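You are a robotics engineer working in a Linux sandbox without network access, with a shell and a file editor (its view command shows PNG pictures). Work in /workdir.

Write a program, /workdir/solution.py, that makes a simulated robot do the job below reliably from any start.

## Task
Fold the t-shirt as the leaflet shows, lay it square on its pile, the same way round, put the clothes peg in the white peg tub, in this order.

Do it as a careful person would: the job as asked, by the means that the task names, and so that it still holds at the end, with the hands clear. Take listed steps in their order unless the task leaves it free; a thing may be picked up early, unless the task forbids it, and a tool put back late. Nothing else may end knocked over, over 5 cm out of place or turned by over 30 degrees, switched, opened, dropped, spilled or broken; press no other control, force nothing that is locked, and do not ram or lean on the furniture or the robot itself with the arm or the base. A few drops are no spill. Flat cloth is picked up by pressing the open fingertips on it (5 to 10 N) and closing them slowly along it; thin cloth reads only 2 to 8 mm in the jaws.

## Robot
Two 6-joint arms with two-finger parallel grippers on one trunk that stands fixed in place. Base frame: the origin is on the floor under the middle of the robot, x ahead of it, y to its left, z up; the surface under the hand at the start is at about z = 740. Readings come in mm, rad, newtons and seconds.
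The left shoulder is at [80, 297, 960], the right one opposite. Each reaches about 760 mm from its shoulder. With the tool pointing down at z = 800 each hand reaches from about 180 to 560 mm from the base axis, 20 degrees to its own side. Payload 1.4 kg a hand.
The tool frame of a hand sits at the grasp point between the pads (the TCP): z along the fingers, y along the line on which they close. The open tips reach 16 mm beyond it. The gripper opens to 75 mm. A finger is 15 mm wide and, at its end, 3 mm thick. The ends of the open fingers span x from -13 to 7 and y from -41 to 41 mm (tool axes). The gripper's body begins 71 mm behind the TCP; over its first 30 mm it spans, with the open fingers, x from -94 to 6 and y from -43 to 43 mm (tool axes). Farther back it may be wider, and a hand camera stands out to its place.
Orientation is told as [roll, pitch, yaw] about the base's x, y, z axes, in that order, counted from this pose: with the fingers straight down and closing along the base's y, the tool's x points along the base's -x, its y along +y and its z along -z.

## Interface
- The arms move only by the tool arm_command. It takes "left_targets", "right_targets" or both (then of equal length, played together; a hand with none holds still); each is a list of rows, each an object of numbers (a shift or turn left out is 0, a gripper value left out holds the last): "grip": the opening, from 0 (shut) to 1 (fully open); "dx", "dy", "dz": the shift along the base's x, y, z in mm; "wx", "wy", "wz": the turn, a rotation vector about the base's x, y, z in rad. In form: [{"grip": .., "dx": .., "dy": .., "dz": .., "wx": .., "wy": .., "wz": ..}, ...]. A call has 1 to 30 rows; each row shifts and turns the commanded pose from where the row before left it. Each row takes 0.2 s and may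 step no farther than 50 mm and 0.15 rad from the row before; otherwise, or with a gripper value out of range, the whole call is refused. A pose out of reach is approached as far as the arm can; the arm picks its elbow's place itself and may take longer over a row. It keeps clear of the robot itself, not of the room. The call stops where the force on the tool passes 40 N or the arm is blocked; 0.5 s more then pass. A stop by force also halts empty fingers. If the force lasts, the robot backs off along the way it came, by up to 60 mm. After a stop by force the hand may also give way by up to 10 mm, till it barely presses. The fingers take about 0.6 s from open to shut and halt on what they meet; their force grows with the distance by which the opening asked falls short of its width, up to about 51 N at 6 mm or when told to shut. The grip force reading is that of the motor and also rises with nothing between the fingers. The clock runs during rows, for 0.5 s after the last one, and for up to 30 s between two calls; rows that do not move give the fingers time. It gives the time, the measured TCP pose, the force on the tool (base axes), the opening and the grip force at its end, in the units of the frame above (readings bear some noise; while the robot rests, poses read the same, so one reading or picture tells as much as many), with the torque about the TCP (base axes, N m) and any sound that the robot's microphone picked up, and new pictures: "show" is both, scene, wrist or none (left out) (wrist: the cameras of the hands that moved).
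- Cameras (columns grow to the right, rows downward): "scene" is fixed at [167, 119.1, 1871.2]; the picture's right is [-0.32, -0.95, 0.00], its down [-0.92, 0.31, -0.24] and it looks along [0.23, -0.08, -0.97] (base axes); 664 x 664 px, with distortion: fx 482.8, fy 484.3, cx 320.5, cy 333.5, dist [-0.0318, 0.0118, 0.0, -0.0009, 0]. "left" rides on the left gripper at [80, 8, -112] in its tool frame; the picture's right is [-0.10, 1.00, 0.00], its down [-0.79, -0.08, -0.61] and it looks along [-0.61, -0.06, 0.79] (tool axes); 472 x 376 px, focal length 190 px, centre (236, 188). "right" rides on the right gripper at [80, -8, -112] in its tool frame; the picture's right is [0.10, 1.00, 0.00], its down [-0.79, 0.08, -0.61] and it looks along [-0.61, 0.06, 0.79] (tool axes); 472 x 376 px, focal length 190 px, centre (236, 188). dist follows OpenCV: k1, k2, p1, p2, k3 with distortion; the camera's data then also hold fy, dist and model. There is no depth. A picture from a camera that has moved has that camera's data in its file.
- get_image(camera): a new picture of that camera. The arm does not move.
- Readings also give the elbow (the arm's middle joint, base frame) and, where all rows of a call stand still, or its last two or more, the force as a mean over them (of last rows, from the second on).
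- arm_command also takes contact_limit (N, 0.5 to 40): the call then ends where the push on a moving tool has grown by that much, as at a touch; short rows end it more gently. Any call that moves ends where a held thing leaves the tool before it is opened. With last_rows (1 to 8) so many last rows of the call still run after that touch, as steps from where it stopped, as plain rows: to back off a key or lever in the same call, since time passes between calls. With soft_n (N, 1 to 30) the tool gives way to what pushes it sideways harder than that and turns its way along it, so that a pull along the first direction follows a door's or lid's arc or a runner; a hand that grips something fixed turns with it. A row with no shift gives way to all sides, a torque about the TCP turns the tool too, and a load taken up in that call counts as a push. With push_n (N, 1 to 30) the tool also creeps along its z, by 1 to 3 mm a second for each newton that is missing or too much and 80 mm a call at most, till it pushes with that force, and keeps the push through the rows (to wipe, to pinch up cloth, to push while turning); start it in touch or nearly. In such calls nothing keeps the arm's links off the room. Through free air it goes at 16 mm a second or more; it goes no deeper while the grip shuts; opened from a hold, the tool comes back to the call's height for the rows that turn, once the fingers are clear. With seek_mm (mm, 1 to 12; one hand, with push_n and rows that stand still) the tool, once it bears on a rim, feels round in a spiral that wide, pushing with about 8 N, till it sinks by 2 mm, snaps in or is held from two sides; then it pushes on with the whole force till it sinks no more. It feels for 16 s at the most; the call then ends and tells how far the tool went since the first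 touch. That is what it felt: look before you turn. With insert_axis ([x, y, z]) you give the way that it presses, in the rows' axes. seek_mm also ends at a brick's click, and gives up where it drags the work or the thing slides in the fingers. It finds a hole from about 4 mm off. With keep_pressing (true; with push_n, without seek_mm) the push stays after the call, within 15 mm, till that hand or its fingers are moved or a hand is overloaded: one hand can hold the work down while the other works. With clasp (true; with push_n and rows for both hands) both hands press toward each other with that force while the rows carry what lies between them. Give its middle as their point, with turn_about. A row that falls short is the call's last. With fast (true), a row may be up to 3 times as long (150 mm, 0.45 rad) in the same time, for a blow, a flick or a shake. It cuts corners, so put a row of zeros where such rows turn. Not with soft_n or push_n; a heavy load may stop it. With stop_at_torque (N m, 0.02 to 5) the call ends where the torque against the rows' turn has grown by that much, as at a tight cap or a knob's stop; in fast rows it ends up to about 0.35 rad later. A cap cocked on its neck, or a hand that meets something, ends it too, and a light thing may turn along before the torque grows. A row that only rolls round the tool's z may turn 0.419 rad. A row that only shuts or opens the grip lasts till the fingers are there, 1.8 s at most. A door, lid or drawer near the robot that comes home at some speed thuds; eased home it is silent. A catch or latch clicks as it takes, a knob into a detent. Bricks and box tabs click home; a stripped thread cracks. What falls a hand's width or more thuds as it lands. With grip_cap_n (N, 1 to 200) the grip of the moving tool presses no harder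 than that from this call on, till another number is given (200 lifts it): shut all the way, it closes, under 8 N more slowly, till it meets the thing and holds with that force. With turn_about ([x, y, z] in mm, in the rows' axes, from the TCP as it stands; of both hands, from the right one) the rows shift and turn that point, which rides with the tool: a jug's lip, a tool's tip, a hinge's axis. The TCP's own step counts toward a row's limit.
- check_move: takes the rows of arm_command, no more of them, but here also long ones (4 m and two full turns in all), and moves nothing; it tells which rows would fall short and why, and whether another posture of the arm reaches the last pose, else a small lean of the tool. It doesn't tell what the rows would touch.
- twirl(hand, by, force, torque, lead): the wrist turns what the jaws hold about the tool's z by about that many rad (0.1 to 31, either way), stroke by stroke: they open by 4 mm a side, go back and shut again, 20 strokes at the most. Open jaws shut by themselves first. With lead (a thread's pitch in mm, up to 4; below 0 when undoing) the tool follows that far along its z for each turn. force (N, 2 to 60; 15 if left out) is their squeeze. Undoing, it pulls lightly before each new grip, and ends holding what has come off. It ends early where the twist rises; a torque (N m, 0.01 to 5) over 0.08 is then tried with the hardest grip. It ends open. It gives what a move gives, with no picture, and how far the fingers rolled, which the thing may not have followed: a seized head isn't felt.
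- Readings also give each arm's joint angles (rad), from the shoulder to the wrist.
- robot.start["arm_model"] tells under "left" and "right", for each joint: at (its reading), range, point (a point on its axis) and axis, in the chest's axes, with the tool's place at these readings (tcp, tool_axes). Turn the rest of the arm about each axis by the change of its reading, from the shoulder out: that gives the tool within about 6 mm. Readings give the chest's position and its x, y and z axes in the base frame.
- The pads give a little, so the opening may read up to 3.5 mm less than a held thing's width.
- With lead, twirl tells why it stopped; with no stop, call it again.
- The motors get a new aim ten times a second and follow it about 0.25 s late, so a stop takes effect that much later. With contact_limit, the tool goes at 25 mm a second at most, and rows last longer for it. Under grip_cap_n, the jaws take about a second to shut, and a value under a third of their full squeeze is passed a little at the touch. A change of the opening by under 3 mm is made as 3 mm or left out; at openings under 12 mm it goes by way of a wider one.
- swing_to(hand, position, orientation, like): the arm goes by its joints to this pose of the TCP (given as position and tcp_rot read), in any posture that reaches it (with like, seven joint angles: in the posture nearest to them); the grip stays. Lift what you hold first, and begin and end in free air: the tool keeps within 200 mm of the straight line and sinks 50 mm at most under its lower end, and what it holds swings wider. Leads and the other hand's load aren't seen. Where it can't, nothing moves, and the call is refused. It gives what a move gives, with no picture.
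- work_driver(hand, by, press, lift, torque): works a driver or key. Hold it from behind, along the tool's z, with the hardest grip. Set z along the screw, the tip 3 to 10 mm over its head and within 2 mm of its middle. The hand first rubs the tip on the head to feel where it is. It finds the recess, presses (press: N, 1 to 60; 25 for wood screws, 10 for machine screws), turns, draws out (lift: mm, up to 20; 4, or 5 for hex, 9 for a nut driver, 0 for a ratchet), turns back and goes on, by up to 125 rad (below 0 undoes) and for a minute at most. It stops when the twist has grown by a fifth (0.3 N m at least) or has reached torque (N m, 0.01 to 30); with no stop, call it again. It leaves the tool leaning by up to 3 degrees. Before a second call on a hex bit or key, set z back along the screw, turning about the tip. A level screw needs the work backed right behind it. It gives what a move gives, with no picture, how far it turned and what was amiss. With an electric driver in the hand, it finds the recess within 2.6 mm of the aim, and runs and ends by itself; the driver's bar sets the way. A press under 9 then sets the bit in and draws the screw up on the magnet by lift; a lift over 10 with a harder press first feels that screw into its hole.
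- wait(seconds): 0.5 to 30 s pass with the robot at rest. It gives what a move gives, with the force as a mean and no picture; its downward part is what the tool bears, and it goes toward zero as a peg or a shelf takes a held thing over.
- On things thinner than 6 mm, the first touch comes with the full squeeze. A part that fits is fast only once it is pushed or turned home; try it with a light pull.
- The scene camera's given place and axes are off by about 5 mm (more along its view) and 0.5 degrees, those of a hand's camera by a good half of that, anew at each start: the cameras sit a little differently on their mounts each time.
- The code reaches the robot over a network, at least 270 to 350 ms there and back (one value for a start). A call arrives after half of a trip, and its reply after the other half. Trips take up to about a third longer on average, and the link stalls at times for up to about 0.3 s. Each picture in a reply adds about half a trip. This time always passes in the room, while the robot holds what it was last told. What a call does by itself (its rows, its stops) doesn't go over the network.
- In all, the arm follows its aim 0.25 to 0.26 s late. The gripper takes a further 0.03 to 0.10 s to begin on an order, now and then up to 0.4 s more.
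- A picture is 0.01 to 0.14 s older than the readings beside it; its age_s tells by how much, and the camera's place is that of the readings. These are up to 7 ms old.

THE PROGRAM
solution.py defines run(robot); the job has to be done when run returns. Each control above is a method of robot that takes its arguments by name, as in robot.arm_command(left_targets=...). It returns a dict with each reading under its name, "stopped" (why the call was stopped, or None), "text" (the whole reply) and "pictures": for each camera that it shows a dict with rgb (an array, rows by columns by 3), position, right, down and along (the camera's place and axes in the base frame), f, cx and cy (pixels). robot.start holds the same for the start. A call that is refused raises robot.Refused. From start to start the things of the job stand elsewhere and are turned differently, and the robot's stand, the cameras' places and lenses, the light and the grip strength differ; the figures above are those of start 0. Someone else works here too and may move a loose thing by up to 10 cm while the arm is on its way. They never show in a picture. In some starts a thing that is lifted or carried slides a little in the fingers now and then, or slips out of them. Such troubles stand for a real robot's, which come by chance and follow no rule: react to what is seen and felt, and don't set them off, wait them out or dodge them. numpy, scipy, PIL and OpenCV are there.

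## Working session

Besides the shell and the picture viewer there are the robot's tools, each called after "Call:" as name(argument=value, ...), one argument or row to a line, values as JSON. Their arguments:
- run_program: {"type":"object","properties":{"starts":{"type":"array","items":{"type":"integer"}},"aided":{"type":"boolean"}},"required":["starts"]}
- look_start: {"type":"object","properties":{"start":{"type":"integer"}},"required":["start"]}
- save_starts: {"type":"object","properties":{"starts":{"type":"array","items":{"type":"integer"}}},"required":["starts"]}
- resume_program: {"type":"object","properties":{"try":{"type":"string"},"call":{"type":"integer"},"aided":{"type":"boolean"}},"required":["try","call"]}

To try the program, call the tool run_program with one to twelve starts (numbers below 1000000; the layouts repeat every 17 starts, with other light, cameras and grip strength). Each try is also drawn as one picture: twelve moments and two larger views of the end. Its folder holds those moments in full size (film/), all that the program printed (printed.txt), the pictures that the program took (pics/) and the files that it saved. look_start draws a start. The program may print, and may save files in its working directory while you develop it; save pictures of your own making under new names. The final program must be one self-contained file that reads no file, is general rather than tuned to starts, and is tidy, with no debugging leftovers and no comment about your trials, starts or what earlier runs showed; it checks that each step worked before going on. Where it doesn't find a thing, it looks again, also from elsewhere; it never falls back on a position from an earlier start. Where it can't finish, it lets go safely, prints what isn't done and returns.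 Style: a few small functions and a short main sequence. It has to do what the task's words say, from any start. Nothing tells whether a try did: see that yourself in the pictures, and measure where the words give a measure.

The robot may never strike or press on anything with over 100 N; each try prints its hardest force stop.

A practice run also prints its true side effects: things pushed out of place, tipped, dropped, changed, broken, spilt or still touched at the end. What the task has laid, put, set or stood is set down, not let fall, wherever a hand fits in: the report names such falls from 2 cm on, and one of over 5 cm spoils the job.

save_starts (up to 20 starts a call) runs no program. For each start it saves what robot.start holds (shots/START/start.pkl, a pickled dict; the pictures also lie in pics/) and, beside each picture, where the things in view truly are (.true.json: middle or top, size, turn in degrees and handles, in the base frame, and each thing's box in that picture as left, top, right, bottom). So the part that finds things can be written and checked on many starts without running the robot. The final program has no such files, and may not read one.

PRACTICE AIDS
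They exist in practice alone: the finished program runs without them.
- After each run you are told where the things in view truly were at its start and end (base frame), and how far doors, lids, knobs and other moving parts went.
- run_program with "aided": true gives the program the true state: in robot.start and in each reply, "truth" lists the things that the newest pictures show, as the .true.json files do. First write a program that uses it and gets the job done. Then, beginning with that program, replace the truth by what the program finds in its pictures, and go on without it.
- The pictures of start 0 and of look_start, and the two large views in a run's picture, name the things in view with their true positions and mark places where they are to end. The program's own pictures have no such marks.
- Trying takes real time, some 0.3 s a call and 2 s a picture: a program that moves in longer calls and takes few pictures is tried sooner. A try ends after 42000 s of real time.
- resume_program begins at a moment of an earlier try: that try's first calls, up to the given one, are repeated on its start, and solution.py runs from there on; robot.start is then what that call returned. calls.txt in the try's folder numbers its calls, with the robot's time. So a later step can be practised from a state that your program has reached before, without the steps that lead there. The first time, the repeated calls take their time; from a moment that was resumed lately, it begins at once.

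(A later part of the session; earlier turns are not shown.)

```bash
cd /workdir && cat src/b_cloth.py src/d_peg.py src/e_main.py
```

```text
# ---------------------------------------------------------------- looking

def rest_goal(arm):
    return Goal(np.array([250.0, arm.side * 470, 1000]), hand_axes(arm.side * 25, 0), 1.0)


def put_aside(body, *arms):
    goals = {arm: rest_goal(arm) for arm in arms if np.linalg.norm(arm.tip - rest_goal(arm).tip) > 30}
    if goals:
        body.travel(goals, TABLE + 160)


def look(body, spots):
    """Pictures from the hands' cameras.  spots gives each hand a place for its tips, a heading and the least tilt."""
    body.travel({arm: Goal(tip, hand_axes(heading, arm.tilt_for([tip], heading, tilt)), 1.0)
                 for arm, (tip, heading, tilt) in spots.items()}, show='wrist', settle=True)
    return body.views()


def look_at(body, frame, u, v=135, height=210, tilt=-8, heading=0):
    """Pictures from both hands, held on either side of a frame's middle line."""
    return look(body, {arm: (at(frame.world((u, arm.side * v)), TABLE + height), arm.side * heading, tilt) for arm in body.arms})


def look_down(body, place, height=250):
    """A picture from the nearer hand, held over a place."""
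    arm, other = body.arms if place[1] > 0 else body.arms[::-1]
    put_aside(body, other)
    return look(body, {arm: (at(place, TABLE + height), bearing(place - arm.base) / 2, -8)})


def search(body, what, find, places):
    """Look down on one place after another, till find makes the thing out in the picture."""
    for place in places:
        found = find(look_down(body, np.array(place, float)))
        if found is not None:
            return found
    raise Trouble(what + ' was not found')


def survey(body):
    """Find the flat shirt and calibrate both arms on its outline."""
    views = body.views()
    for x in 300, 400, 230, None:
        shirt, score = spot(views, View.cloth_votes, SHIRT, (0, -8, 8), (110, 350), (-330, 330))
        if score > 0.5:
            break
        if x is None:
            raise Trouble('the flat t-shirt was not found')
        views += look_at(body, Frame((x, 0), 0), 0, 170, 300)
    shirt, _ = calibrate(body, views, shirt, [40, 30, 25, 20, 15, 10, 7, 5, 3])
    for place in (225, 160, 210, 10, -10), (160, 190, 160, 15, -60), (100, 180, 150, -25, 0), (280, 220, 200, -5, 20), (350, 150, 140, 30, -10):
        views += look_at(body, shirt, *place)
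        shirt, matched = calibrate(body, views, shirt, [15, 10, 6, 4, 3, 2, 2])
    if sum(matched) < 1000:
        raise Trouble('the t-shirt does not lie flat')
    return shirt


def outline_of(views, thickness=0.0, level=CLOTH):
    """Places on the outline of cloth that thick with their outward normals, from steep enough lines of sight."""
    places, normals = [np.zeros((0, 2))], [np.zeros((0, 2))]
    for view in views:
        pixels, beyond = view.outline()
        if len(pixels):
            found, facing = view.on_ground(pixels, beyond, level + thickness / 4)
            sight = (found - view.place[:2]) / (view.place[2] - level)
            hidden = thickness * np.maximum((sight * facing).sum(1), 0)
            keep = (np.linalg.norm(sight, axis=1) < 1.7) & (hidden < 10)
            places.append((found - facing * hidden[:, None])[keep])
            normals.append(facing[keep])
    return np.vstack(places), np.vstack(normals)


def refit(frame, polygon, outline, reaches=(35, 25, 18, 12, 8, 5, 3, 3)):
    """Shift and turn a frame till the polygon lies on the outline; also the share of it that was seen."""
    (points, normals), (places, facing) = border_points(polygon), outline
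    if not len(places):
        return frame, 0.0
    middle = points.mean(0)
    for reach in reaches:
        tree = cKDTree(np.c_[places, 3 * reach * facing])
        lever, normal, pivot = (points - middle) @ frame.axes, normals @ frame.axes, frame.world(middle)
        far, nearest = tree.query(np.c_[pivot + lever, 3 * reach * normal])
        rows = np.c_[normal, lever[:, 0] * normal[:, 1] - lever[:, 1] * normal[:, 0]]
        weighted = rows.T * (1 + (far / reach) ** 2) ** -2
        change = np.linalg.solve(weighted @ rows + np.diag([1, 1, 3e4]), weighted @ ((places[nearest] - pivot - lever) * normal).sum(1))
        heading = frame.heading + np.degrees(change[2])
        frame = Frame(Frame(pivot + change[:2], heading).world(-middle), heading)
    return frame, np.mean(cKDTree(places).query(frame.world(points))[0] < 5)


def fit_box(frame, size, outline):
    """The rectangle, near the given one, along which the outline runs: its frame in the middle, its size, and the share seen of its near end and sides."""
    size = np.array(size, float)
    for reach in 70, 45, 30, 20, 14, 14:
        places, facing = frame.local(outline[0]), outline[1] @ frame.axes.T
        sides, slopes, seen = np.outer(size / 2, [-1, 1]), [], []
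        for axis, end in (0, 0), (0, 1), (1, 0), (1, 1):
            along, across = places[:, 1 - axis], places[:, axis]
            near = (facing[:, axis] * (2 * end - 1) > 0.75) & (np.abs(across - sides[axis, end]) < reach)
            bands = np.linspace(-0.44, 0.44, 9) * size[1 - axis]
            marks = np.array([((a + b) / 2, np.median(across[inside])) for a, b in zip(bands, bands[1:])
                              if (inside := near & (along > a) & (along < b)).sum() > 3]).reshape(-1, 2)
            seen.append(len(marks) / 8)
            if len(marks) > 1:
                sides[axis, end] = np.median(marks[:, 1])
                slopes += [((2 * axis - 1) * (b[1] - a[1]) / (b[0] - a[0])) for i, a in enumerate(marks) for b in marks[i + 1:] if b[0] - a[0] > 70]
        frame = Frame(frame.world(sides.mean(1)), frame.heading + (np.degrees(np.median(slopes)) if slopes else 0))
        size = sides[:, 1] - sides[:, 0]
    return frame, size, min(seen[:1] + seen[2:])


# ---------------------------------------------------------------- handling cloth

def hover(body, aims, level):
    """Bring each hand to its goal from above, correcting on the way, till it is a finger's breadth over the level."""
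    body.travel({arm: Goal(at(aim.tip, level + 100), aim.axes, aim.grip) for arm, aim in aims.items()}, level + 100)
    for height in 45, 32, 24, 18:
        body.move({arm: [Goal(at(aim.tip, level + height + lead)) for lead in (18, 9, 0)[height < 40:]]
                   for arm, aim in aims.items()}, step=20, settle=True)
        if height < 40 and all(arm.miss() < 2.5 for arm in aims):
            break


def pinch(body, spots, opening, thickness=2.0, push=7.0):
    """Pinch up cloth across its edge.  spots gives each hand a place for its inner finger, the way to the edge, and its axes."""
    aims = {arm: Goal(at(place + opening / 2 * out, CLOTH + thickness / 6), axes, opening / 75) for arm, (place, out, axes) in spots.items()}
    hover(body, aims, CLOTH + thickness / 2)
    shares = np.linspace(0, 1, 1 + int(opening // 5))[1:]
    body.move({arm: [aim, Goal(push=push / 2), Goal(push=push), Goal(push=push)]
               + [Goal(aim.tip - at(spots[arm][1], 0) * share * opening / 2, None, aim.grip * (1 - share), push) for share in shares]
               + [Goal(push=push)] * 2 for arm, aim in aims.items()}, step=13)


def arch(arm, end, axes, peak, count=10):
    """Goals that carry what the hand holds over to the end, like a page."""
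    first, last = Goal(arm.goal.tip, arm.goal.axes, 0.0), Goal(end, axes, 0.0)
    goals = [between(first, last, share) for share in np.linspace(0, 1, count + 1)[1:]]
    rises = [peak * min(1, 2.4 * share, 2.4 * (1 - share)) for share in np.linspace(0, 1, count + 1)[1:]]
    return [Goal(first.tip + 8 * UP)] + [Goal(goal.tip + (rise + 6 * (rise > 0)) * UP, goal.axes) for goal, rise in zip(goals, rises)]


def let_go(body, ways, rake=25.0, opening=30.0, rise=12.0):
    """Open the fingers and draw each hand along its way and up, which unrolls the pinched edge."""
    steps = ((0, 0, 0), (opening / 4, 0, 0.5), (opening / 2, 1, 1), (opening / 2, 1, 1),
             ((opening + rake) / 2, rise / 3, 1), (opening / 2 + rake, rise, 1), (opening / 2 + rake, 80, 1))
    body.move({arm: [Goal(arm.goal.tip + at(ahead * way, up), None, share * opening / 75) for ahead, up, share in steps]
               for arm, way in ways.items()})


# ---------------------------------------------------------------- the peg

def peg_in(views, height=TABLE + 9):
    """The frame of the red peg, along its length."""
    xs, ys = np.arange(150, 700, 1.5), np.arange(-600, 660, 1.5)
    for view in views:
        red = np.uint8(view.sample(view.red(), grid(xs, ys, height)) > 0.5)
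        count, labels = cv2.connectedComponents(cv2.dilate(red, np.ones((7, 7), np.uint8)))
        for label in range(1, count):
            rows, columns = np.nonzero(red * (labels == label))
            if len(rows) > 150:
                places = np.c_[xs[rows], ys[columns]]
                peg = Frame(places.mean(0), bearing(np.linalg.eigh(np.cov(places.T))[1][:, 1]))
                low, high = np.percentile(peg.local(places), [1, 99], axis=0)
                if 55 < high[0] - low[0] < 100 and 10 < high[1] - low[1] < 42:
                    return Frame(peg.world(((low[0] + high[0]) / 2, 0)), peg.heading)
    return None


def tub_in(views):
    """The frame of the white tub, along its length."""
    shape, heights = box(125, 85), [TABLE + 4, TABLE + 31]
    tub, _ = spot(views, View.white_votes, shape, range(0, 180, 10), (250, 690), (100, 650), heights)
    tub, score = spot(views, View.white_votes, shape, tub.heading + np.arange(-9, 10, 3),
                      tub.origin[0] + np.array([-12, 12]), tub.origin[1] + np.array([-12, 12]), heights, 2.0)
    return tub if score > TUB_SCORE else None


def pose_along(arm, thing, height):
    """The goal over a thing with the jaws across its length, leaning no more than the arm needs to reach it."""
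    outward = bearing(thing.origin - arm.base)
    off = (thing.heading - outward + 90) % 180 - 90
    sideways = abs(off) > 40
    for slope in range(0, 41, 3):
        axes = hand_axes(outward + off, slope * (not sideways), -np.sign(off) * slope * sideways)
        if all(arm.reaches(at(thing.origin, height + above), axes) for above in (0, 60)):
            break
    return Goal(at(thing.origin, height), axes)


def pick_peg(body, peg):
    """Grip the peg with the nearer hand; tells that hand, or None if the peg is not in it."""
    arm, other = body.arms if peg.origin[1] > -40 else body.arms[::-1]
    put_aside(body, other)
    aim = pose_along(arm, peg, TABLE + 5)
    body.travel({arm: Goal(aim.tip + 110 * UP, aim.axes, 0.65)}, show='wrist', settle=True)
    for height, show in (45, 'wrist'), (16, 'none'):
        peg = peg_in(body.views())
        if peg is None or np.linalg.norm(peg.origin - aim.tip[:2]) > 25:
            return None
        aim = pose_along(arm, peg, TABLE + 5)
        body.move({arm: [Goal(aim.tip + (height + 12) * UP, aim.axes), Goal(aim.tip + height * UP)]}, step=20, show=show, settle=True)
    body.move({arm: [aim]}, step=8, settle=True)
    body.move({arm: [Goal(grip=0.0), Goal(), Goal(), Goal()]}, grip_cap_n=18)
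    body.move({arm: [Goal(aim.tip + 50 * UP)]}, step=20)
    if arm.holds(8):
        return arm
    body.move({arm: [Goal(grip=0.65), Goal(aim.tip + 110 * UP)]})
    return None


def set_down(body, arm, aim):
    """Lower the peg till it rests, let go and back off."""
    hover(body, {arm: Goal(aim.tip, aim.axes, 0.0)}, aim.tip[2] - 4)
    body.move({arm: [aim, Goal(push=1.0), Goal(push=1.0)]}, step=8)
    body.move({arm: [Goal(None, None, (arm.width + 14) / 75), Goal(), Goal(aim.tip - 45 * aim.axes[:, 2]), Goal(aim.tip + 110 * UP)]}, step=20)


def drop_off(body, arm, tub):
    """Set the peg down: the right hand where the left can take it, the left hand in the tub, which it looks at first."""
    if arm is body.right:
        return set_down(body, arm, pose_along(arm, Frame(HANDOVER, 0), TABLE + 5))
    for _ in range(3):
        aim = pose_along(arm, tub, TABLE + 13)
        body.travel({arm: Goal(aim.tip + 130 * UP - at(45 * aim.axes[:2, 0], 0), aim.axes)}, show='wrist', settle=True)
        seen = tub_in(body.views())
        if seen is not None and np.linalg.norm(seen.origin - tub.origin) < 20:
            return set_down(body, arm, pose_along(arm, Frame(seen.origin + 4 * unit(bearing(seen.origin - arm.base)), seen.heading), TABLE + 13))
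        tub = seen or tub
    return set_down(body, arm, pose_along(arm, Frame(HANDOVER, 0), TABLE + 5))


def stow_peg(body):
    """Put the peg in the tub, looking for it anew after each move."""
    places = [(400, -250), (380, -60), (330, -400), (400, 120), (540, 380), (520, -200), (520, 40), (300, 250)]
    for _ in range(8):
        peg = search(body, 'the clothes peg', peg_in, places)
        tub = search(body, 'the peg tub', tub_in, [(570, 380), (560, 270), (530, 500), (470, 380), (560, 160)]) if peg.origin[1] > -40 else None
        if tub and np.all(np.abs(tub.local(peg.world([(-30, 0), (30, 0)]))) < (62, 42)):
            return
        arm = pick_peg(body, peg)
        if arm:
            drop_off(body, arm, tub)
        places.insert(0, (body.left if tub else body.right).tip[:2])
    raise Trouble('the clothes peg could not be put in the tub')


# ---------------------------------------------------------------- the job

def check_laid(body, pile):
    """Look at the pile again, and tell if the shirt does not lie square on it."""
    whole, size, printed = measure_pile(body, pile, PILE + 20)
    if printed is None:
        raise Trouble('the t-shirt does not lie face up on its pile')
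    if np.any(np.abs(pile.local(whole.origin)) + (size - PILE_SIZE) / 2 > 18):
        print('Not done: the t-shirt lies on its pile, but not square.')


def finish(body):
    """Lower whatever the hands still hold, let go, and take them clear."""
    full = [arm for arm in body.arms if arm.grip == 0]
    if full:
        body.move({arm: [Goal(at(arm.tip, TABLE + 25))] for arm in full}, step=20, contact_limit=8)
        body.move({arm: [Goal(grip=0.5), Goal(), Goal(arm.tip + 80 * UP)] for arm in full})
    put_aside(body, *body.arms)


def run(robot):
    body = Body(robot)
    left_to_do = ['fold the t-shirt', 'lay it on its pile', 'put the peg in the tub']
    try:
        strip, size = fold_sides(body, survey(body))
        pack, _ = measure_pack(body, fold_hem(body, *make_room(body, strip, size)))
        left_to_do.pop(0)
        pack, size = turn_round(body, pack)
        pile = find_pile(body)
        lay_on_pile(body, pack, size, pile)
        check_laid(body, pile)
        left_to_do.pop(0)
        stow_peg(body)
    except (Trouble, robot.Refused) as trouble:
        print(f'Not done: {", ".join(left_to_do)} ({trouble}).')
    finish(body)
```

```bash
cd /workdir && cat src/c_shirt.py
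```

```text
# ---------------------------------------------------------------- folding

def flip_in(body, arm, shirt, fold, lying, point, out, bite, peak, least, lift=0):
    """Pinch a point of the shirt's edge, whose part lies in the given frame, and turn it over the fold line."""
    inner, inward = point - bite * out, -arm.side * shirt.axes[1]
    place = lying.world(inner)
    end = at(shirt.world((inner[0], arm.side * (2 * fold + 8) - inner[1])), TABLE + 12 + lift)
    first, last = lying.heading + bearing(out) - arm.side * 90, shirt.heading - bearing(out) + arm.side * 90
    tilt = arm.tilt_for([end + at(30 * inward, 10)], last, least)
    start = arm.tilt_for([at(lying.world(point), height) for height in (CLOTH, CLOTH + 60)], first, max(least, tilt - 20))
    put_aside(body, *(other for other in body.arms if other is not arm))
    pinch(body, {arm: (place, out @ lying.axes, hand_axes(first, start))}, bite + 4)
    body.move({arm: arch(arm, end, hand_axes(last, max(tilt, start - 10)), peak * (abs(inner[1]) - fold))}, step=40, settle=True)
    held = arm.holds(0.8)
    let_go(body, {arm: inward}, 25, 26 if lift else 30, 15 if lift else 12)
    return held


def find_sleeve(body, arm, shirt):
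    """The frame in which the pattern's sleeve lies on the real one, which the first flip has drawn along."""
    side = arm.side
    guess = Frame(Frame(shirt.world((305, side * 225)), shirt.heading + side * 10).world((-340, -side * 245)), shirt.heading + side * 10)
    outline = outline_of(look(body, {arm: (at(shirt.world((330, side * 225)), TABLE + 170), 0, -5)}))
    return refit(guess, (SLEEVE * [1, side])[::side], outline)[0]


def fold_side(body, arm, shirt, fold):
    """Turn one side in along v = fold: first by its lower edge, then by the cuff of its sleeve."""
    mirror = np.array([1, arm.side])
    edge = (shirt, (60, 182) * mirror, (0, 1) * mirror)
    cuff = ((376, 281) - 35 * unit(32)) * mirror, unit(122) * mirror
    if not (any(flip_in(body, arm, shirt, fold, *edge, bite, 0.7, -25) for bite in (36, 40, 44))
            and any(flip_in(body, arm, shirt, fold, find_sleeve(body, arm, shirt), *cuff, bite, 0.8, 0, 6 * (arm.side < 0))
                    for bite in (35, 39, 43))):
        raise Trouble(f'the {arm.name} side of the t-shirt could not be picked up')


def measure_strip(body, strip, length=480):
    """The middle and size of the shirt with both sides in."""
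    views = look_at(body, strip, -150, tilt=-12) + look_at(body, strip, min(90, 520 - strip.origin[0]))
    strip, size, seen = fit_box(strip, (length, WIDTH), outline_of(views, 16))
    if seen < 0.4 or abs(size[1] - WIDTH) > 35:
        raise Trouble('the sides of the t-shirt did not stay in')
    return strip, size


def fold_sides(body, shirt):
    """Sides and sleeves in; the second fold makes up for where the first has come to lie."""
    fold_side(body, body.left, shirt, WIDTH / 2 - 1)
    views = look_at(body, shirt, 90, tilt=-12) + look_at(body, shirt, 330)
    shirt, _ = refit(shirt, SHIRT[len(HALF_SHIRT) - 5:], outline_of(views))
    places, facing = outline_of(views, 12)
    across = shirt.local(places)[facing @ shirt.axes[1] > 0.8, 1]
    edge = np.median(np.r_[WIDTH / 2, across[np.abs(across - WIDTH / 2) < 35]])
    fold_side(body, body.right, shirt, np.clip(WIDTH - 1 - edge, 96, 110))
    return measure_strip(body, Frame(shirt.world((240, 0)), shirt.heading))


def make_room(body, strip, size):
    """Slide the strip to where both hands can work at its hem."""
    hem = strip.world((-size[0] / 2, 0))
    shift = np.array([max(HEM_X - hem[0], 0), min(10 - hem[1], -15)])
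    if shift[0] < 10 and shift[1] > -25:
        return strip, size
    aims = {}
    for arm in body.arms:
        tip, heading = at(strip.world((40, arm.side * 78)), TABLE + 5), -arm.side * 35
        aims[arm] = Goal(tip, hand_axes(heading, arm.tilt_for([tip + at(shift, 0), tip + 60 * UP], heading, 20)), 0.25)
    hover(body, aims, TABLE + 18)
    body.move({arm: [aim, Goal(push=4), Goal(push=4), Goal(aim.tip + at(shift, 0), push=4), Goal(push=4),
                     Goal(aim.tip + at(shift, 15)), Goal(aim.tip + at(shift, 55))] for arm, aim in aims.items()}, step=18)
    return measure_strip(body, Frame(strip.origin + shift, strip.heading), size[0])


def holding(arm, frame, u, v, height, slant, tilt, lean=0):
    """The goal of a hand at its side of a frame's middle line, its jaws slanted off that line, the nearer one leaned down."""
    return Goal(at(frame.world((u, arm.side * v)), height), hand_axes(frame.heading - arm.side * (90 + slant), tilt, arm.side * lean))


def lean_for(arm, least, *hold):
    """The least lean with which the arm reaches that hold."""
    return next((lean for lean in range(least, 45, 5) if arm.reaches(*holding(arm, *hold, lean)[:2])), 45)


def pinch_end(body, end, v, bite, poses, thickness, least):
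    """Pinch both corners of the near end, deeper each time, till the jaws hold that much cloth; tells how deep."""
    body.travel({arm: holding(arm, end, 90, v + 25, TABLE + 150, *poses[arm][:2]) for arm in body.arms})
    empty, bites = body.arms, {}
    for more in 0, 5, 10:
        bites.update({arm: bite + more for arm in empty})
        spots = {arm: (end.world((bites[arm], arm.side * v)), -unit(end.heading - arm.side * poses[arm][0]),
                       holding(arm, end, 0, 0, 0, *poses[arm]).axes) for arm in empty}
        slant = max(poses[arm][0] for arm in empty)
        pinch(body, spots, unit(slant) @ (bite, WIDTH / 2 - v) + 6 + 1.4 * more, thickness, 8 + more / 5)
        body.move({arm: [Goal(arm.goal.tip + 10 * UP), Goal()] for arm in empty})
        empty = [arm for arm in empty if not arm.holds(least)]
        if not empty:
            return np.mean(list(bites.values()))
        let_go(body, {arm: spots[arm][1] for arm in empty}, 0, 30, 14)
    raise Trouble('the end of the t-shirt could not be picked up')


def fold_hem(body, strip, size):
    """Hem up to the collar.  Lifting the hem draws the collar nearer, so it is looked for on the way."""
    hem, v = Frame(strip.world((-size[0] / 2, 0)), strip.heading), size[1] / 2 - 26
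    bite = pinch_end(body, hem, v, 27, {arm: (0, 30, 7) for arm in body.arms}, 2, 2.2)
    back, v = 200 - hem.origin[0], v + 7
    way = (bite, 60, 7), (back + 35, 170, 8), (back, 240, 15), (back + 90, 215, 8), (back + 180, 150, 0)
    body.move({arm: [holding(arm, hem, u, v, TABLE + height, 0, 30, lean) for u, height, lean in way] for arm in body.arms},
              step=38, show='wrist', settle=True)
    outline = outline_of(body.views())
    neck, seen = max((refit(Frame(hem.world((-drawn, 0)), hem.heading), NECK, outline) for drawn in (90, 130, 170, 210, 250)),
                     key=lambda fit: fit[1])
    if seen < 0.3 or not all(arm.holds(0.8) for arm in body.arms):
        raise Trouble('the hem could not be brought up to the collar')
    top = Frame(neck.world((490, 0)), hem.heading + np.degrees(hem.local(neck.world((490, 0)))[1] / 400))
    u = LAND - bite
    leans = {arm: lean_for(arm, -15, top, u + 35, v, TABLE + 34, 0, 30) for arm in body.arms}
    body.move({arm: [holding(arm, top, u - ahead, v, TABLE + height, 0, 30, lean) for ahead, height in ((35, 74), (0, 24))]
               for arm, lean in leans.items()}, step=26, settle=True)
    let_go(body, {arm: top.axes[0] for arm in body.arms}, 35)
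    return Frame(top.world((-120, 0)), top.heading)


# ---------------------------------------------------------------- from the table to the pile

def measure_pack(body, pack, spread=15):
    """The middle and size of the folded shirt on the table, and its outline."""
    views = []
    for u, tilt in (-70, -12), (40, -8), (-10, -12), (90, -8):
        views += look_at(body, Frame(pack.origin, 0), u, tilt=tilt)
        guess, score = spot(views, View.cloth_votes, box(240, WIDTH), pack.heading + np.arange(-spread, spread + 1, 5),
                            pack.origin[0] + [-110, 110], pack.origin[1] + [-110, 110], [TABLE + 8])
        outline = outline_of(views, 18)
        found, size, seen = fit_box(guess, (240, WIDTH), outline)
        if len(views) > 2 and score > 0.6 and seen > 0.6:
            return found, size
    raise Trouble('the folded t-shirt was not found')


def swivel(body, pack, target):
    """Press on the middle of the pack and turn it to the target, a little too far at first since it trails the hand."""
    arm, other = body.arms if pack.origin[1] > -10 else body.arms[::-1]
    angle = target.heading - pack.heading
    angle += np.sign(angle) * TRAIL[abs(angle) > 90]
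    first = bearing(pack.origin - arm.base) - angle / 2
    start, finish = at(pack.origin, TABLE + 8), at(target.origin, TABLE + 8)
    put_aside(body, other)
    hover(body, {arm: Goal(start, hand_axes(first, 0), 1.0)}, TABLE + 28)
    body.move({arm: [Goal(start), Goal(push=SPIN_PUSH / 2), Goal(push=SPIN_PUSH)]}, step=14)
    way = [Goal(start + share * (finish - start), hand_axes(first + share * angle, 0), None, SPIN_PUSH) for share in (0.25, 0.5, 0.75, 1)]
    body.move({arm: way + [Goal(None, hand_axes(first + angle - np.sign(angle) * UNTWIST, 0), None, SPIN_PUSH), Goal(finish + 12 * UP), Goal(finish + 90 * UP)]}, step=42)


def turn_round(body, pack):
    """Turn the pack on the table till its collar end is nearest, so that it lies the right way round once turned over."""
    y = np.clip(0, pack.origin[1] - 30, pack.origin[1] + 50)
    target = Frame((410, y), -18 + y / 8)
    swivel(body, Frame(pack.origin, pack.heading + SPIN), target)
    for again in True, True, False:
        pack, size = measure_pack(body, target, 45)
        if abs(pack.heading - target.heading) < 15 and pack.origin[0] > 375:
            return pack, size
        if again:
            swivel(body, pack, target)
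    raise Trouble('the folded t-shirt could not be turned round')


def pile_in(views):
    pile, score = spot(views, View.cloth_votes, box(*PILE_SIZE), range(-30, 31, 5), (250, 500), (230, 640), [PILE - 8])
    return pile if score > 0.5 else None


def measure_pile(body, pile, top):
    """The middle and size of the pile's outline, and where the print on its top lies."""
    put_aside(body, body.right)
    views = [view for u in (-40, 75) for view in look(body, {body.left: (at(pile.world((u, 0)), top + 215), 0, -8)})]
    pile, size, seen = fit_box(pile, PILE_SIZE, outline_of(views, 6, top - 12))
    places = grid(np.arange(-100, 100.0, 2), np.arange(-70, 70.0, 2), top)
    printed = views[0].sample(~views[0].blue(), np.dstack([pile.world(places[..., :2]), places[..., 2]])) > 0.5
    printed &= places[..., 0] < 45
    return pile, size, places[printed, :2].mean(0) if seen > 0.5 and printed.sum() > 100 else None


def find_pile(body):
    """The pile's frame, with u toward the collar."""
    for places in [(360, 400), (360, 300)], [(380, 520), (300, 400), (450, 400)]:
        pile, size, printed = measure_pile(body, search(body, 'the pile', pile_in, places), PILE)
        if printed is not None and printed[0] < 0 and np.abs(size - PILE_SIZE).max() < 30:
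            return pile
    raise Trouble('no pile with its collars away from the robot was found')


def within_reach(arm, pile, u, v):
    """The frame nearest to the pile's in which the right hand reaches its corner, and the tilt that it needs there."""
    for short in range(0, 120, 4):
        frame = Frame(pile.origin - short * unit(PULL[0]), pile.heading - short * PULL[1])
        for tilt in range(50, 73, 4) if not short else [72]:
            if arm.reaches(*holding(arm, frame, u, v, PILE + 17, -30, tilt, RIGHT_LEAN)[:2], 0.62):
                return frame, tilt, short
    raise Trouble('the pile is out of reach')


def lay_on_pile(body, pack, size, pile):
    """Lift the pack by its collar end and lay it on the pile from the near edge on, which turns it over."""
    left, right = body.arms
    end, v = Frame(pack.world((-size[0] / 2, 0)), pack.heading), size[1] / 2 - INSET
    frame, far_tilt, short = within_reach(right, pile, size[0] / 2 - BITE + AHEAD, v + APART)
    bite = pinch_end(body, end, v, BITE, {left: LEFT_POSE, right: RIGHT_POSE}, 24, LEAST)
    span, u, v = size[0] - bite, size[0] / 2 - bite + AHEAD, v + APART
    near = max(-112, 196 - frame.origin[0])
    left_lean = lean_for(left, -10, pile, u + 45, v + 15, PILE + 28, -20, 10)
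    poses = {left: [LEFT_POSE, (0, 25, 0), (-20, 10, left_lean)], right: [RIGHT_POSE, (5, 66, 0), (-30, far_tilt, RIGHT_LEAN)]}

    def way(arm, frame, *steps):
        """Goals from steps of u, height and the way from the pinching pose (0) by the hanging one (1) to the last (2)."""
        return [holding(arm, frame, u, v, height, *(np.interp(stage, (0, 1, 2), values) for values in zip(*poses[arm])))
                for u, height, stage in steps]

    top = PILE + span + 38
    body.move({arm: way(arm, end, (bite, TABLE + 45, 0), (bite + 20, TABLE + 130, 0.4), (bite + 70, TABLE + 215, 0.8), (bite + 80, top, 1))
               + way(arm, frame, (near + 50, top, 1), (near, top - 10, 1), (near, top - 10, 1)) for arm in body.arms}, step=36, show='both')
    if not all(arm.holds(LEAST - 1) for arm in body.arms):
        print('the grip on the t-shirt has slipped')
    reach = u - near
    body.move({arm: way(arm, frame, (near + 17, PILE + span - 5, 1.05), (near + 0.4 * reach, PILE + 142, 1.4),
                        (near + 0.72 * reach, PILE + 84, 1.8), (u - 22, PILE + 48, 2)) for arm in body.arms}, step=30, settle=True)
    for back, height in (8, 30), (0, 17):
        body.move({arm: way(arm, frame, (u - back, PILE + height, 2)) for arm in body.arms}, step=12, settle=True, show='both')
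    outward = {arm: unit(frame.heading - arm.side * poses[arm][2][0]) for arm in body.arms}
    if short:
        let_go(body, {right: outward.pop(right)}, RAKE, 24)
        body.move({left: way(left, pile, (u + 2, PILE + 22, 2), (u + 4, PILE + 17, 2))}, step=14, settle=True, show='both')
    let_go(body, outward, RAKE, 24)
```

```bash
cd /workdir && cat dev/harness.py dev/h2.py dev/q1.py dev/build.py dev/dr.sh; cat dev/dry.py
```

```text
# ================================================================ DEV HARNESS
import pickle, time, sys
np.set_printoptions(precision=1, suppress=True, linewidth=170)
LOG = []
_print = print
def print(*a):
    if 'DRY' in sys.argv[0].upper(): _print(*a); return
    with open('log.txt', 'a') as f: _print(*a, file=f)
_move = Body.move
def _logged(self, ways, step=36.0, show='none', settle=False, **options):
    who = sys._getframe(1).f_code.co_name
    ok = _move(self, ways, step, show, settle, **options)
    r = self.reply
    LOG.append(dict(who=who, ok=ok, t=r['t'], T=time.time(), moved=[a.name for a in ways],
                    arms={a.name: dict(q=a.q, order=a.order, aim=a.aim, lag=a.lag, slack=a.slack, tip=a.tip, axes=a.axes, goal=tuple(a.goal), error=a.error) for a in self.arms},
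                    scene_error=self.scene_error, rep={k: v for k, v in r.items() if k != 'pictures'},
                    pics={c: {k: v for k, v in p.items() if k != 'rgb'} for c, p in r['pictures'].items()}))
    for a in ways:
        print(f"{len(LOG):3d} {who[:9]:9s} t={r['t']:.1f} T={time.time()%1e5:.0f} {a.name[0]} tip", a.tip, 'miss', a.tip - a.goal.tip, 'F', r[a.name + '_contact_force'], 'w', a.width, a.squeeze, '' if ok else 'NOT OK')
    odd = [l for l in r['text'].split('\n') if any(w in l for w in ('stopped', 'reach', 'leant', 'sound', 'struck', 'thud'))]
    if odd: print('    !!', ' | '.join(odd)[:400])
    pickle.dump(LOG, open('log.pkl', 'wb'))
    return ok
Body.move = _logged
def note(k, v):
    LOG[-1].setdefault('notes', {})[k] = v; pickle.dump(LOG, open('log.pkl', 'wb'))
def true_shirt(reply):
    return ([t for t in reply.get('truth', []) if 'club' in t['name']] or [t for e in LOG[::-1] for t in e['rep'].get('truth', []) if 'club' in t['name']] or [None])[0]
def which(robot):
    p = np.array(robot.start['pictures']['scene']['position'])
    return min(CAMS, key=lambda k: np.abs(CAMS[k] - p).sum())
def stage(body, frame, u0, u1, w=104):
    if type(body.robot).__name__ == 'Fake':
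        body.robot.paint([frame.world([(u0, -w), (u1, -w), (u1, w), (u0, w)])])
        true_shirt(body.robot.start)['neck'] = list(frame.world((u1, 0)))
def wrap(name, after=None, before=None):
    f = globals()[name]
    def g(*a, **k):
        if before: before(*a, **k)
        r = f(*a, **k)
        if after: after(r, *a, **k)
        return r
    globals()[name] = g
def truth_of(body, word):
    for rep in [e['rep'] for e in LOG[::-1]] + [body.robot.start]:
        t = [t for t in rep.get('truth', []) if word in t['name']]
        if t: return max(t, key=lambda t: (t.get('centre') or t['top'])[2])
def tell(body):
    t = true_shirt(body.reply)
    if t: print('   truth', [np.array(t[k]).astype(int).tolist() for k in ('corners', 'top_z', 'neck', 'own_corners') if k in t])
FAKE = lambda body: type(body.robot).__name__ == 'Fake'
def _survey(shirt, body):
    global CONV, BODY
    BODY = body; t0 = true_shirt(body.robot.start); print('shirt', shirt.origin, shirt.heading); note('shirt0', (shirt.origin, shirt.heading))
    if t0: T = Frame((t0['own_corners'][0][0], t0['neck'][1]), 0); CONV = lambda p: shirt.world(T.local(p))
wrap('survey', _survey)
def _found(word):
    def f(r, views, *a):
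        t = truth_of(BODY, word)
        print('   see', word, r and (r.origin, round(r.heading, 1)), 'true', t and (CONV(t.get('centre') or t['top']), t['yaw']))
    return f
wrap('peg_in', _found('clothes')); wrap('tub_in', _found('tub')); wrap('pile_in', _found('folded'))
def _pile(r, body, pile, top):
    t = truth_of(body, 'folded'); print('   pile', r[0].origin, round(r[0].heading, 1), r[1], r[2], 'true', t and (CONV(t['centre']), t['yaw'] + 90)); note('pilefit', (r[0].origin, r[0].heading, r[1]))
wrap('measure_pile', _pile)
def _strip(r, body, *a): print('   strip', r[0].origin, round(r[0].heading, 1), r[1]); note('strip', (r[0].origin, r[0].heading, r[1]))
wrap('measure_strip', _strip)
def _pack(r, body, *a): print('   pack', r[0].origin, round(r[0].heading, 1), r[1]); note('pack', (r[0].origin, r[0].heading, r[1])); tell(body)
wrap('measure_pack', _pack)
wrap('within_reach', lambda r, *a: print('   short', r[1:]))
_spot = spot
def spot(*a, **k):
    r = _spot(*a, **k); print('     spot', a[1].__name__, r[0].origin, r[0].heading, round(r[1], 2)); return r
PILES = {0: (339, 411, 2), 1: (363, 326, 14), 2: (323, 381, -10), 3: (375, 496, -2), 4: (363, 389, 7), 5: (316, 416, -3), 6: (309, 500, 2), 7: (374, 308, 1), 8: (383, 349, 2),
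         9: (369, 339, 6), 10: (319, 402, 4), 11: (378, 400, 2), 12: (360, 295, 8), 13: (378, 459, -2), 14: (333, 454, 9), 15: (316, 404, -7), 16: (359, 338, 7)}
def air_pinch(body, end, v, bite, poses, thickness, least):
    body.travel({arm: holding(arm, end, 90, v + 25, TABLE + 150, *poses[arm][:2]) for arm in body.arms})
    hover(body, {arm: holding(arm, end, bite - 18, v + 10, TABLE + 5, *poses[arm])._replace(grip=.6) for arm in body.arms}, TABLE + 14)
    body.move({arm: [holding(arm, end, bite, v, TABLE + 32, *poses[arm])._replace(grip=0.)] for arm in body.arms}, show='both', settle=True)
    print('   q', [np.degrees(a.q) for a in body.arms])
    return bite
def closing(body):
    for kind in 'aaabbbccc':
        body.move({a: [Goal(grip=35 / 75), Goal()] for a in body.arms})
        def rows(a):
            t = a.goal.tip; d = np.array([0, 1., 0])
            if kind == 'a': return [Goal(t + d * (35 - o) / 2, None, o / 75) for o in (30, 25, 20, 15, 10, 5, 0)] + [Goal()] * 2
            if kind == 'b': return [Goal(t + d * (35 - o) / 2, None, o / 75) for o in (30, 25, 20, 15, 10, 10)] + [Goal(grip=0.), Goal(), Goal()]
            return [Goal(t + d * (35 - o) / 2, None, o / 75) for o in (30, 24, 18, 12, 0)] + [Goal()] * 2
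        body.move({a: rows(a) for a in body.arms}); print('   closing', kind, [(a.width, a.squeeze) for a in body.arms])
        body.move({a: [Goal(a.goal.tip - [0, 14, 0])] for a in body.arms})
def run(robot):
    global pinch_end, RIGHT_LEAN, RIGHT_POSE
    body = Body(robot); shirt = survey(body); n = which(robot)
    RIGHT_LEAN = (-10, -25, -45)[n % 3]
    if not FAKE(body): closing(body)
    pinch_end = air_pinch
    try:
        pile = Frame(PILES[n][:2], PILES[n][2]) if FAKE(body) else find_pile(body)
        lay_on_pile(body, Frame((400, np.clip(shirt.origin[1] - 20, -90, 10)), (-28, -18, -8)[n % 3]), np.array([230., 208]), pile)
        if not FAKE(body): stow_peg(body)
    except Trouble as t: print('not done', t)
    finish(body)
"build.py [experiment] : writes solution.py from src (+ harness + experiment)"
import sys,glob,pickle,os
s=''.join(open(f).read() for f in sorted(glob.glob('/workdir/src/[a-z]_*.py')))
if len(sys.argv)>1:
    s+=open('/workdir/dev/harness.py').read()
    cams={int(os.path.basename(d)):[round(float(x),1) for x in pickle.load(open(d+'/start.pkl','rb'))['pictures']['scene']['position']] for d in glob.glob('/workdir/shots/*')}
    s+=f'CAMS = {{k: np.array(v) for k, v in {cams}.items()}}\n'+''.join(open(f'/workdir/dev/{a}.py').read() for a in sys.argv[1:])
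open('/workdir/solution.py','w').write(s)
#!/bin/bash
python /workdir/dev/dry.py "$@" 2>&1 | awk '/==|!!!|short|   q|REFUSED|Error|Trace|pack|strip|File|not done/{print;next} {split($0,a,"miss \\[");split(a[2],b,"]");n=split(b[1],c," ");m=0;for(i=1;i<=n;i++){v=c[i]<0?-c[i]:c[i];if(v>m)m=v}; if(m>6&&$2!="pinch"&&$2!="scoop"&&$2!="shove")print}' | cut -c1-170
"kinematic dry run with a flat synthetic picture"
import sys,importlib.util
sys.path.insert(0,'/workdir/dev')
from kin import *
from fit0 import POLY
class Fake:
    class Refused(Exception):pass
    def __init__(s,i):
        s.start=start(i); T=truth(i); s.start['truth']=list(T.values()); s.k={h:Kin(s.start['arm_model'][h]) for h in('left','right')}
        s.q={h:s.k[h].at.copy() for h in s.k}; s.c={h:s.k[h].fk(s.q[h]) for h in s.k}; s.t=0; s.g={h:1 for h in s.k}
        t=T['blue club t-shirt'];s.org=np.array([t['own_corners'][0][0],t['neck'][1]]);s.paint([POLY+s.org])
        s.mount={h:(s.c[h][1].T@(s.start['pictures'][h]['position']-s.c[h][0]),Rm(s.start['pictures'][h])@s.c[h][1]) for h in s.k}
        s.start['pictures']={c:s.pic(c) for c in('scene','left','right')}
    def paint(s,polys):
        s.tex=np.full((1200,1800,3),(215,180,130),'u1')
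        for p in polys: cv2.fillPoly(s.tex,[((p+[0,900])[:,::-1]*16).round().astype('i4')],(50,90,150),cv2.LINE_AA,4)
    def pic(s,c):
        p=dict(s.start['pictures'][c])
        if c!='scene':
            P,R=s.k[c].fk(s.q[c]);p['position']=P+R@s.mount[c][0];p['right'],p['down'],p['along']=s.mount[c][1]@R.T
        h,w=p['rgb'].shape[:2];uv=np.stack(np.meshgrid(np.arange(w),np.arange(h)),-1).reshape(-1,2)
        d=ray(p,uv);G=p['position']+d*((742-p['position'][2])/np.minimum(d[:,2:],-.01));G=G.reshape(h,w,3).astype('f4')
        p['rgb']=cv2.remap(s.tex,G[...,1]+900,G[...,0],cv2.INTER_LINEAR)
        if c!='scene':p['rgb'][200:]=40
        return p
    def arm_command(s,**a):
        n=0;moved=[]
        for h in s.k:
            worst=0
            for r in a.get(h+'_targets',[]):
                d=np.array([r.get(k,0) for k in('dx','dy','dz')]);w=np.array([r.get(k,0) for k in('wx','wy','wz')])
                m=3 if a.get('fast') else 1
                assert np.linalg.norm(d)<=50.01*m and np.linalg.norm(w)<=.1501*m,(d,w)
                s.g[h]=r.get('grip',s.g[h]); assert 0<=s.g[h]<=1
                s.c[h]=(s.c[h][0]+d,Rot.from_rotvec(w).as_matrix()@s.c[h][1])
                q,e=s.k[h].ik(*s.c[h],s.q[h]);worst=max(worst,e)
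                fr=np.radians([0.42,1.4,.85,.85,.77,.85]);s.q[h]=np.clip(s.q[h],q-fr,q+fr)
            n=max(n,len(a.get(h+'_targets',[])))
            if h+'_targets' in a: moved.append(h)
            if worst>2: print('   !!!',h,'short by',round(worst),s.q[h])
        assert 1<=n<=30
        s.t+=.2*n+.9
        cams={'both':['scene']+moved,'scene':['scene'],'wrist':moved}.get(a.get('show'),[])
        o=dict(t=s.t,stopped=None,text='',pictures={c:s.pic(c) for c in cams},truth=s.start['truth'])
        for h in s.k:
            p,R=s.k[h].fk(s.q[h])
            o.update({h+'_position':p.tolist(),h+'_tcp_rot':Rot.from_matrix(R@R0).as_euler('xyz').tolist(),h+'_contact_force':[0,0,0],h+'_gripper_width':max(3,75*s.g[h]),h+'_gripper_force':50*(s.g[h]<.03),h+'_joint angles':np.insert(s.q[h],2,0).tolist()})
        return o
if __name__=='__main__':
    import os;os.chdir('/tmp')
    sp=importlib.util.spec_from_file_location('s','/workdir/solution.py');m=importlib.util.module_from_spec(sp);sp.loader.exec_module(m)
    for i in sys.argv[1:]: print('== start',i);f=Fake(int(i));m.run(f);print('== time',f.t)
```

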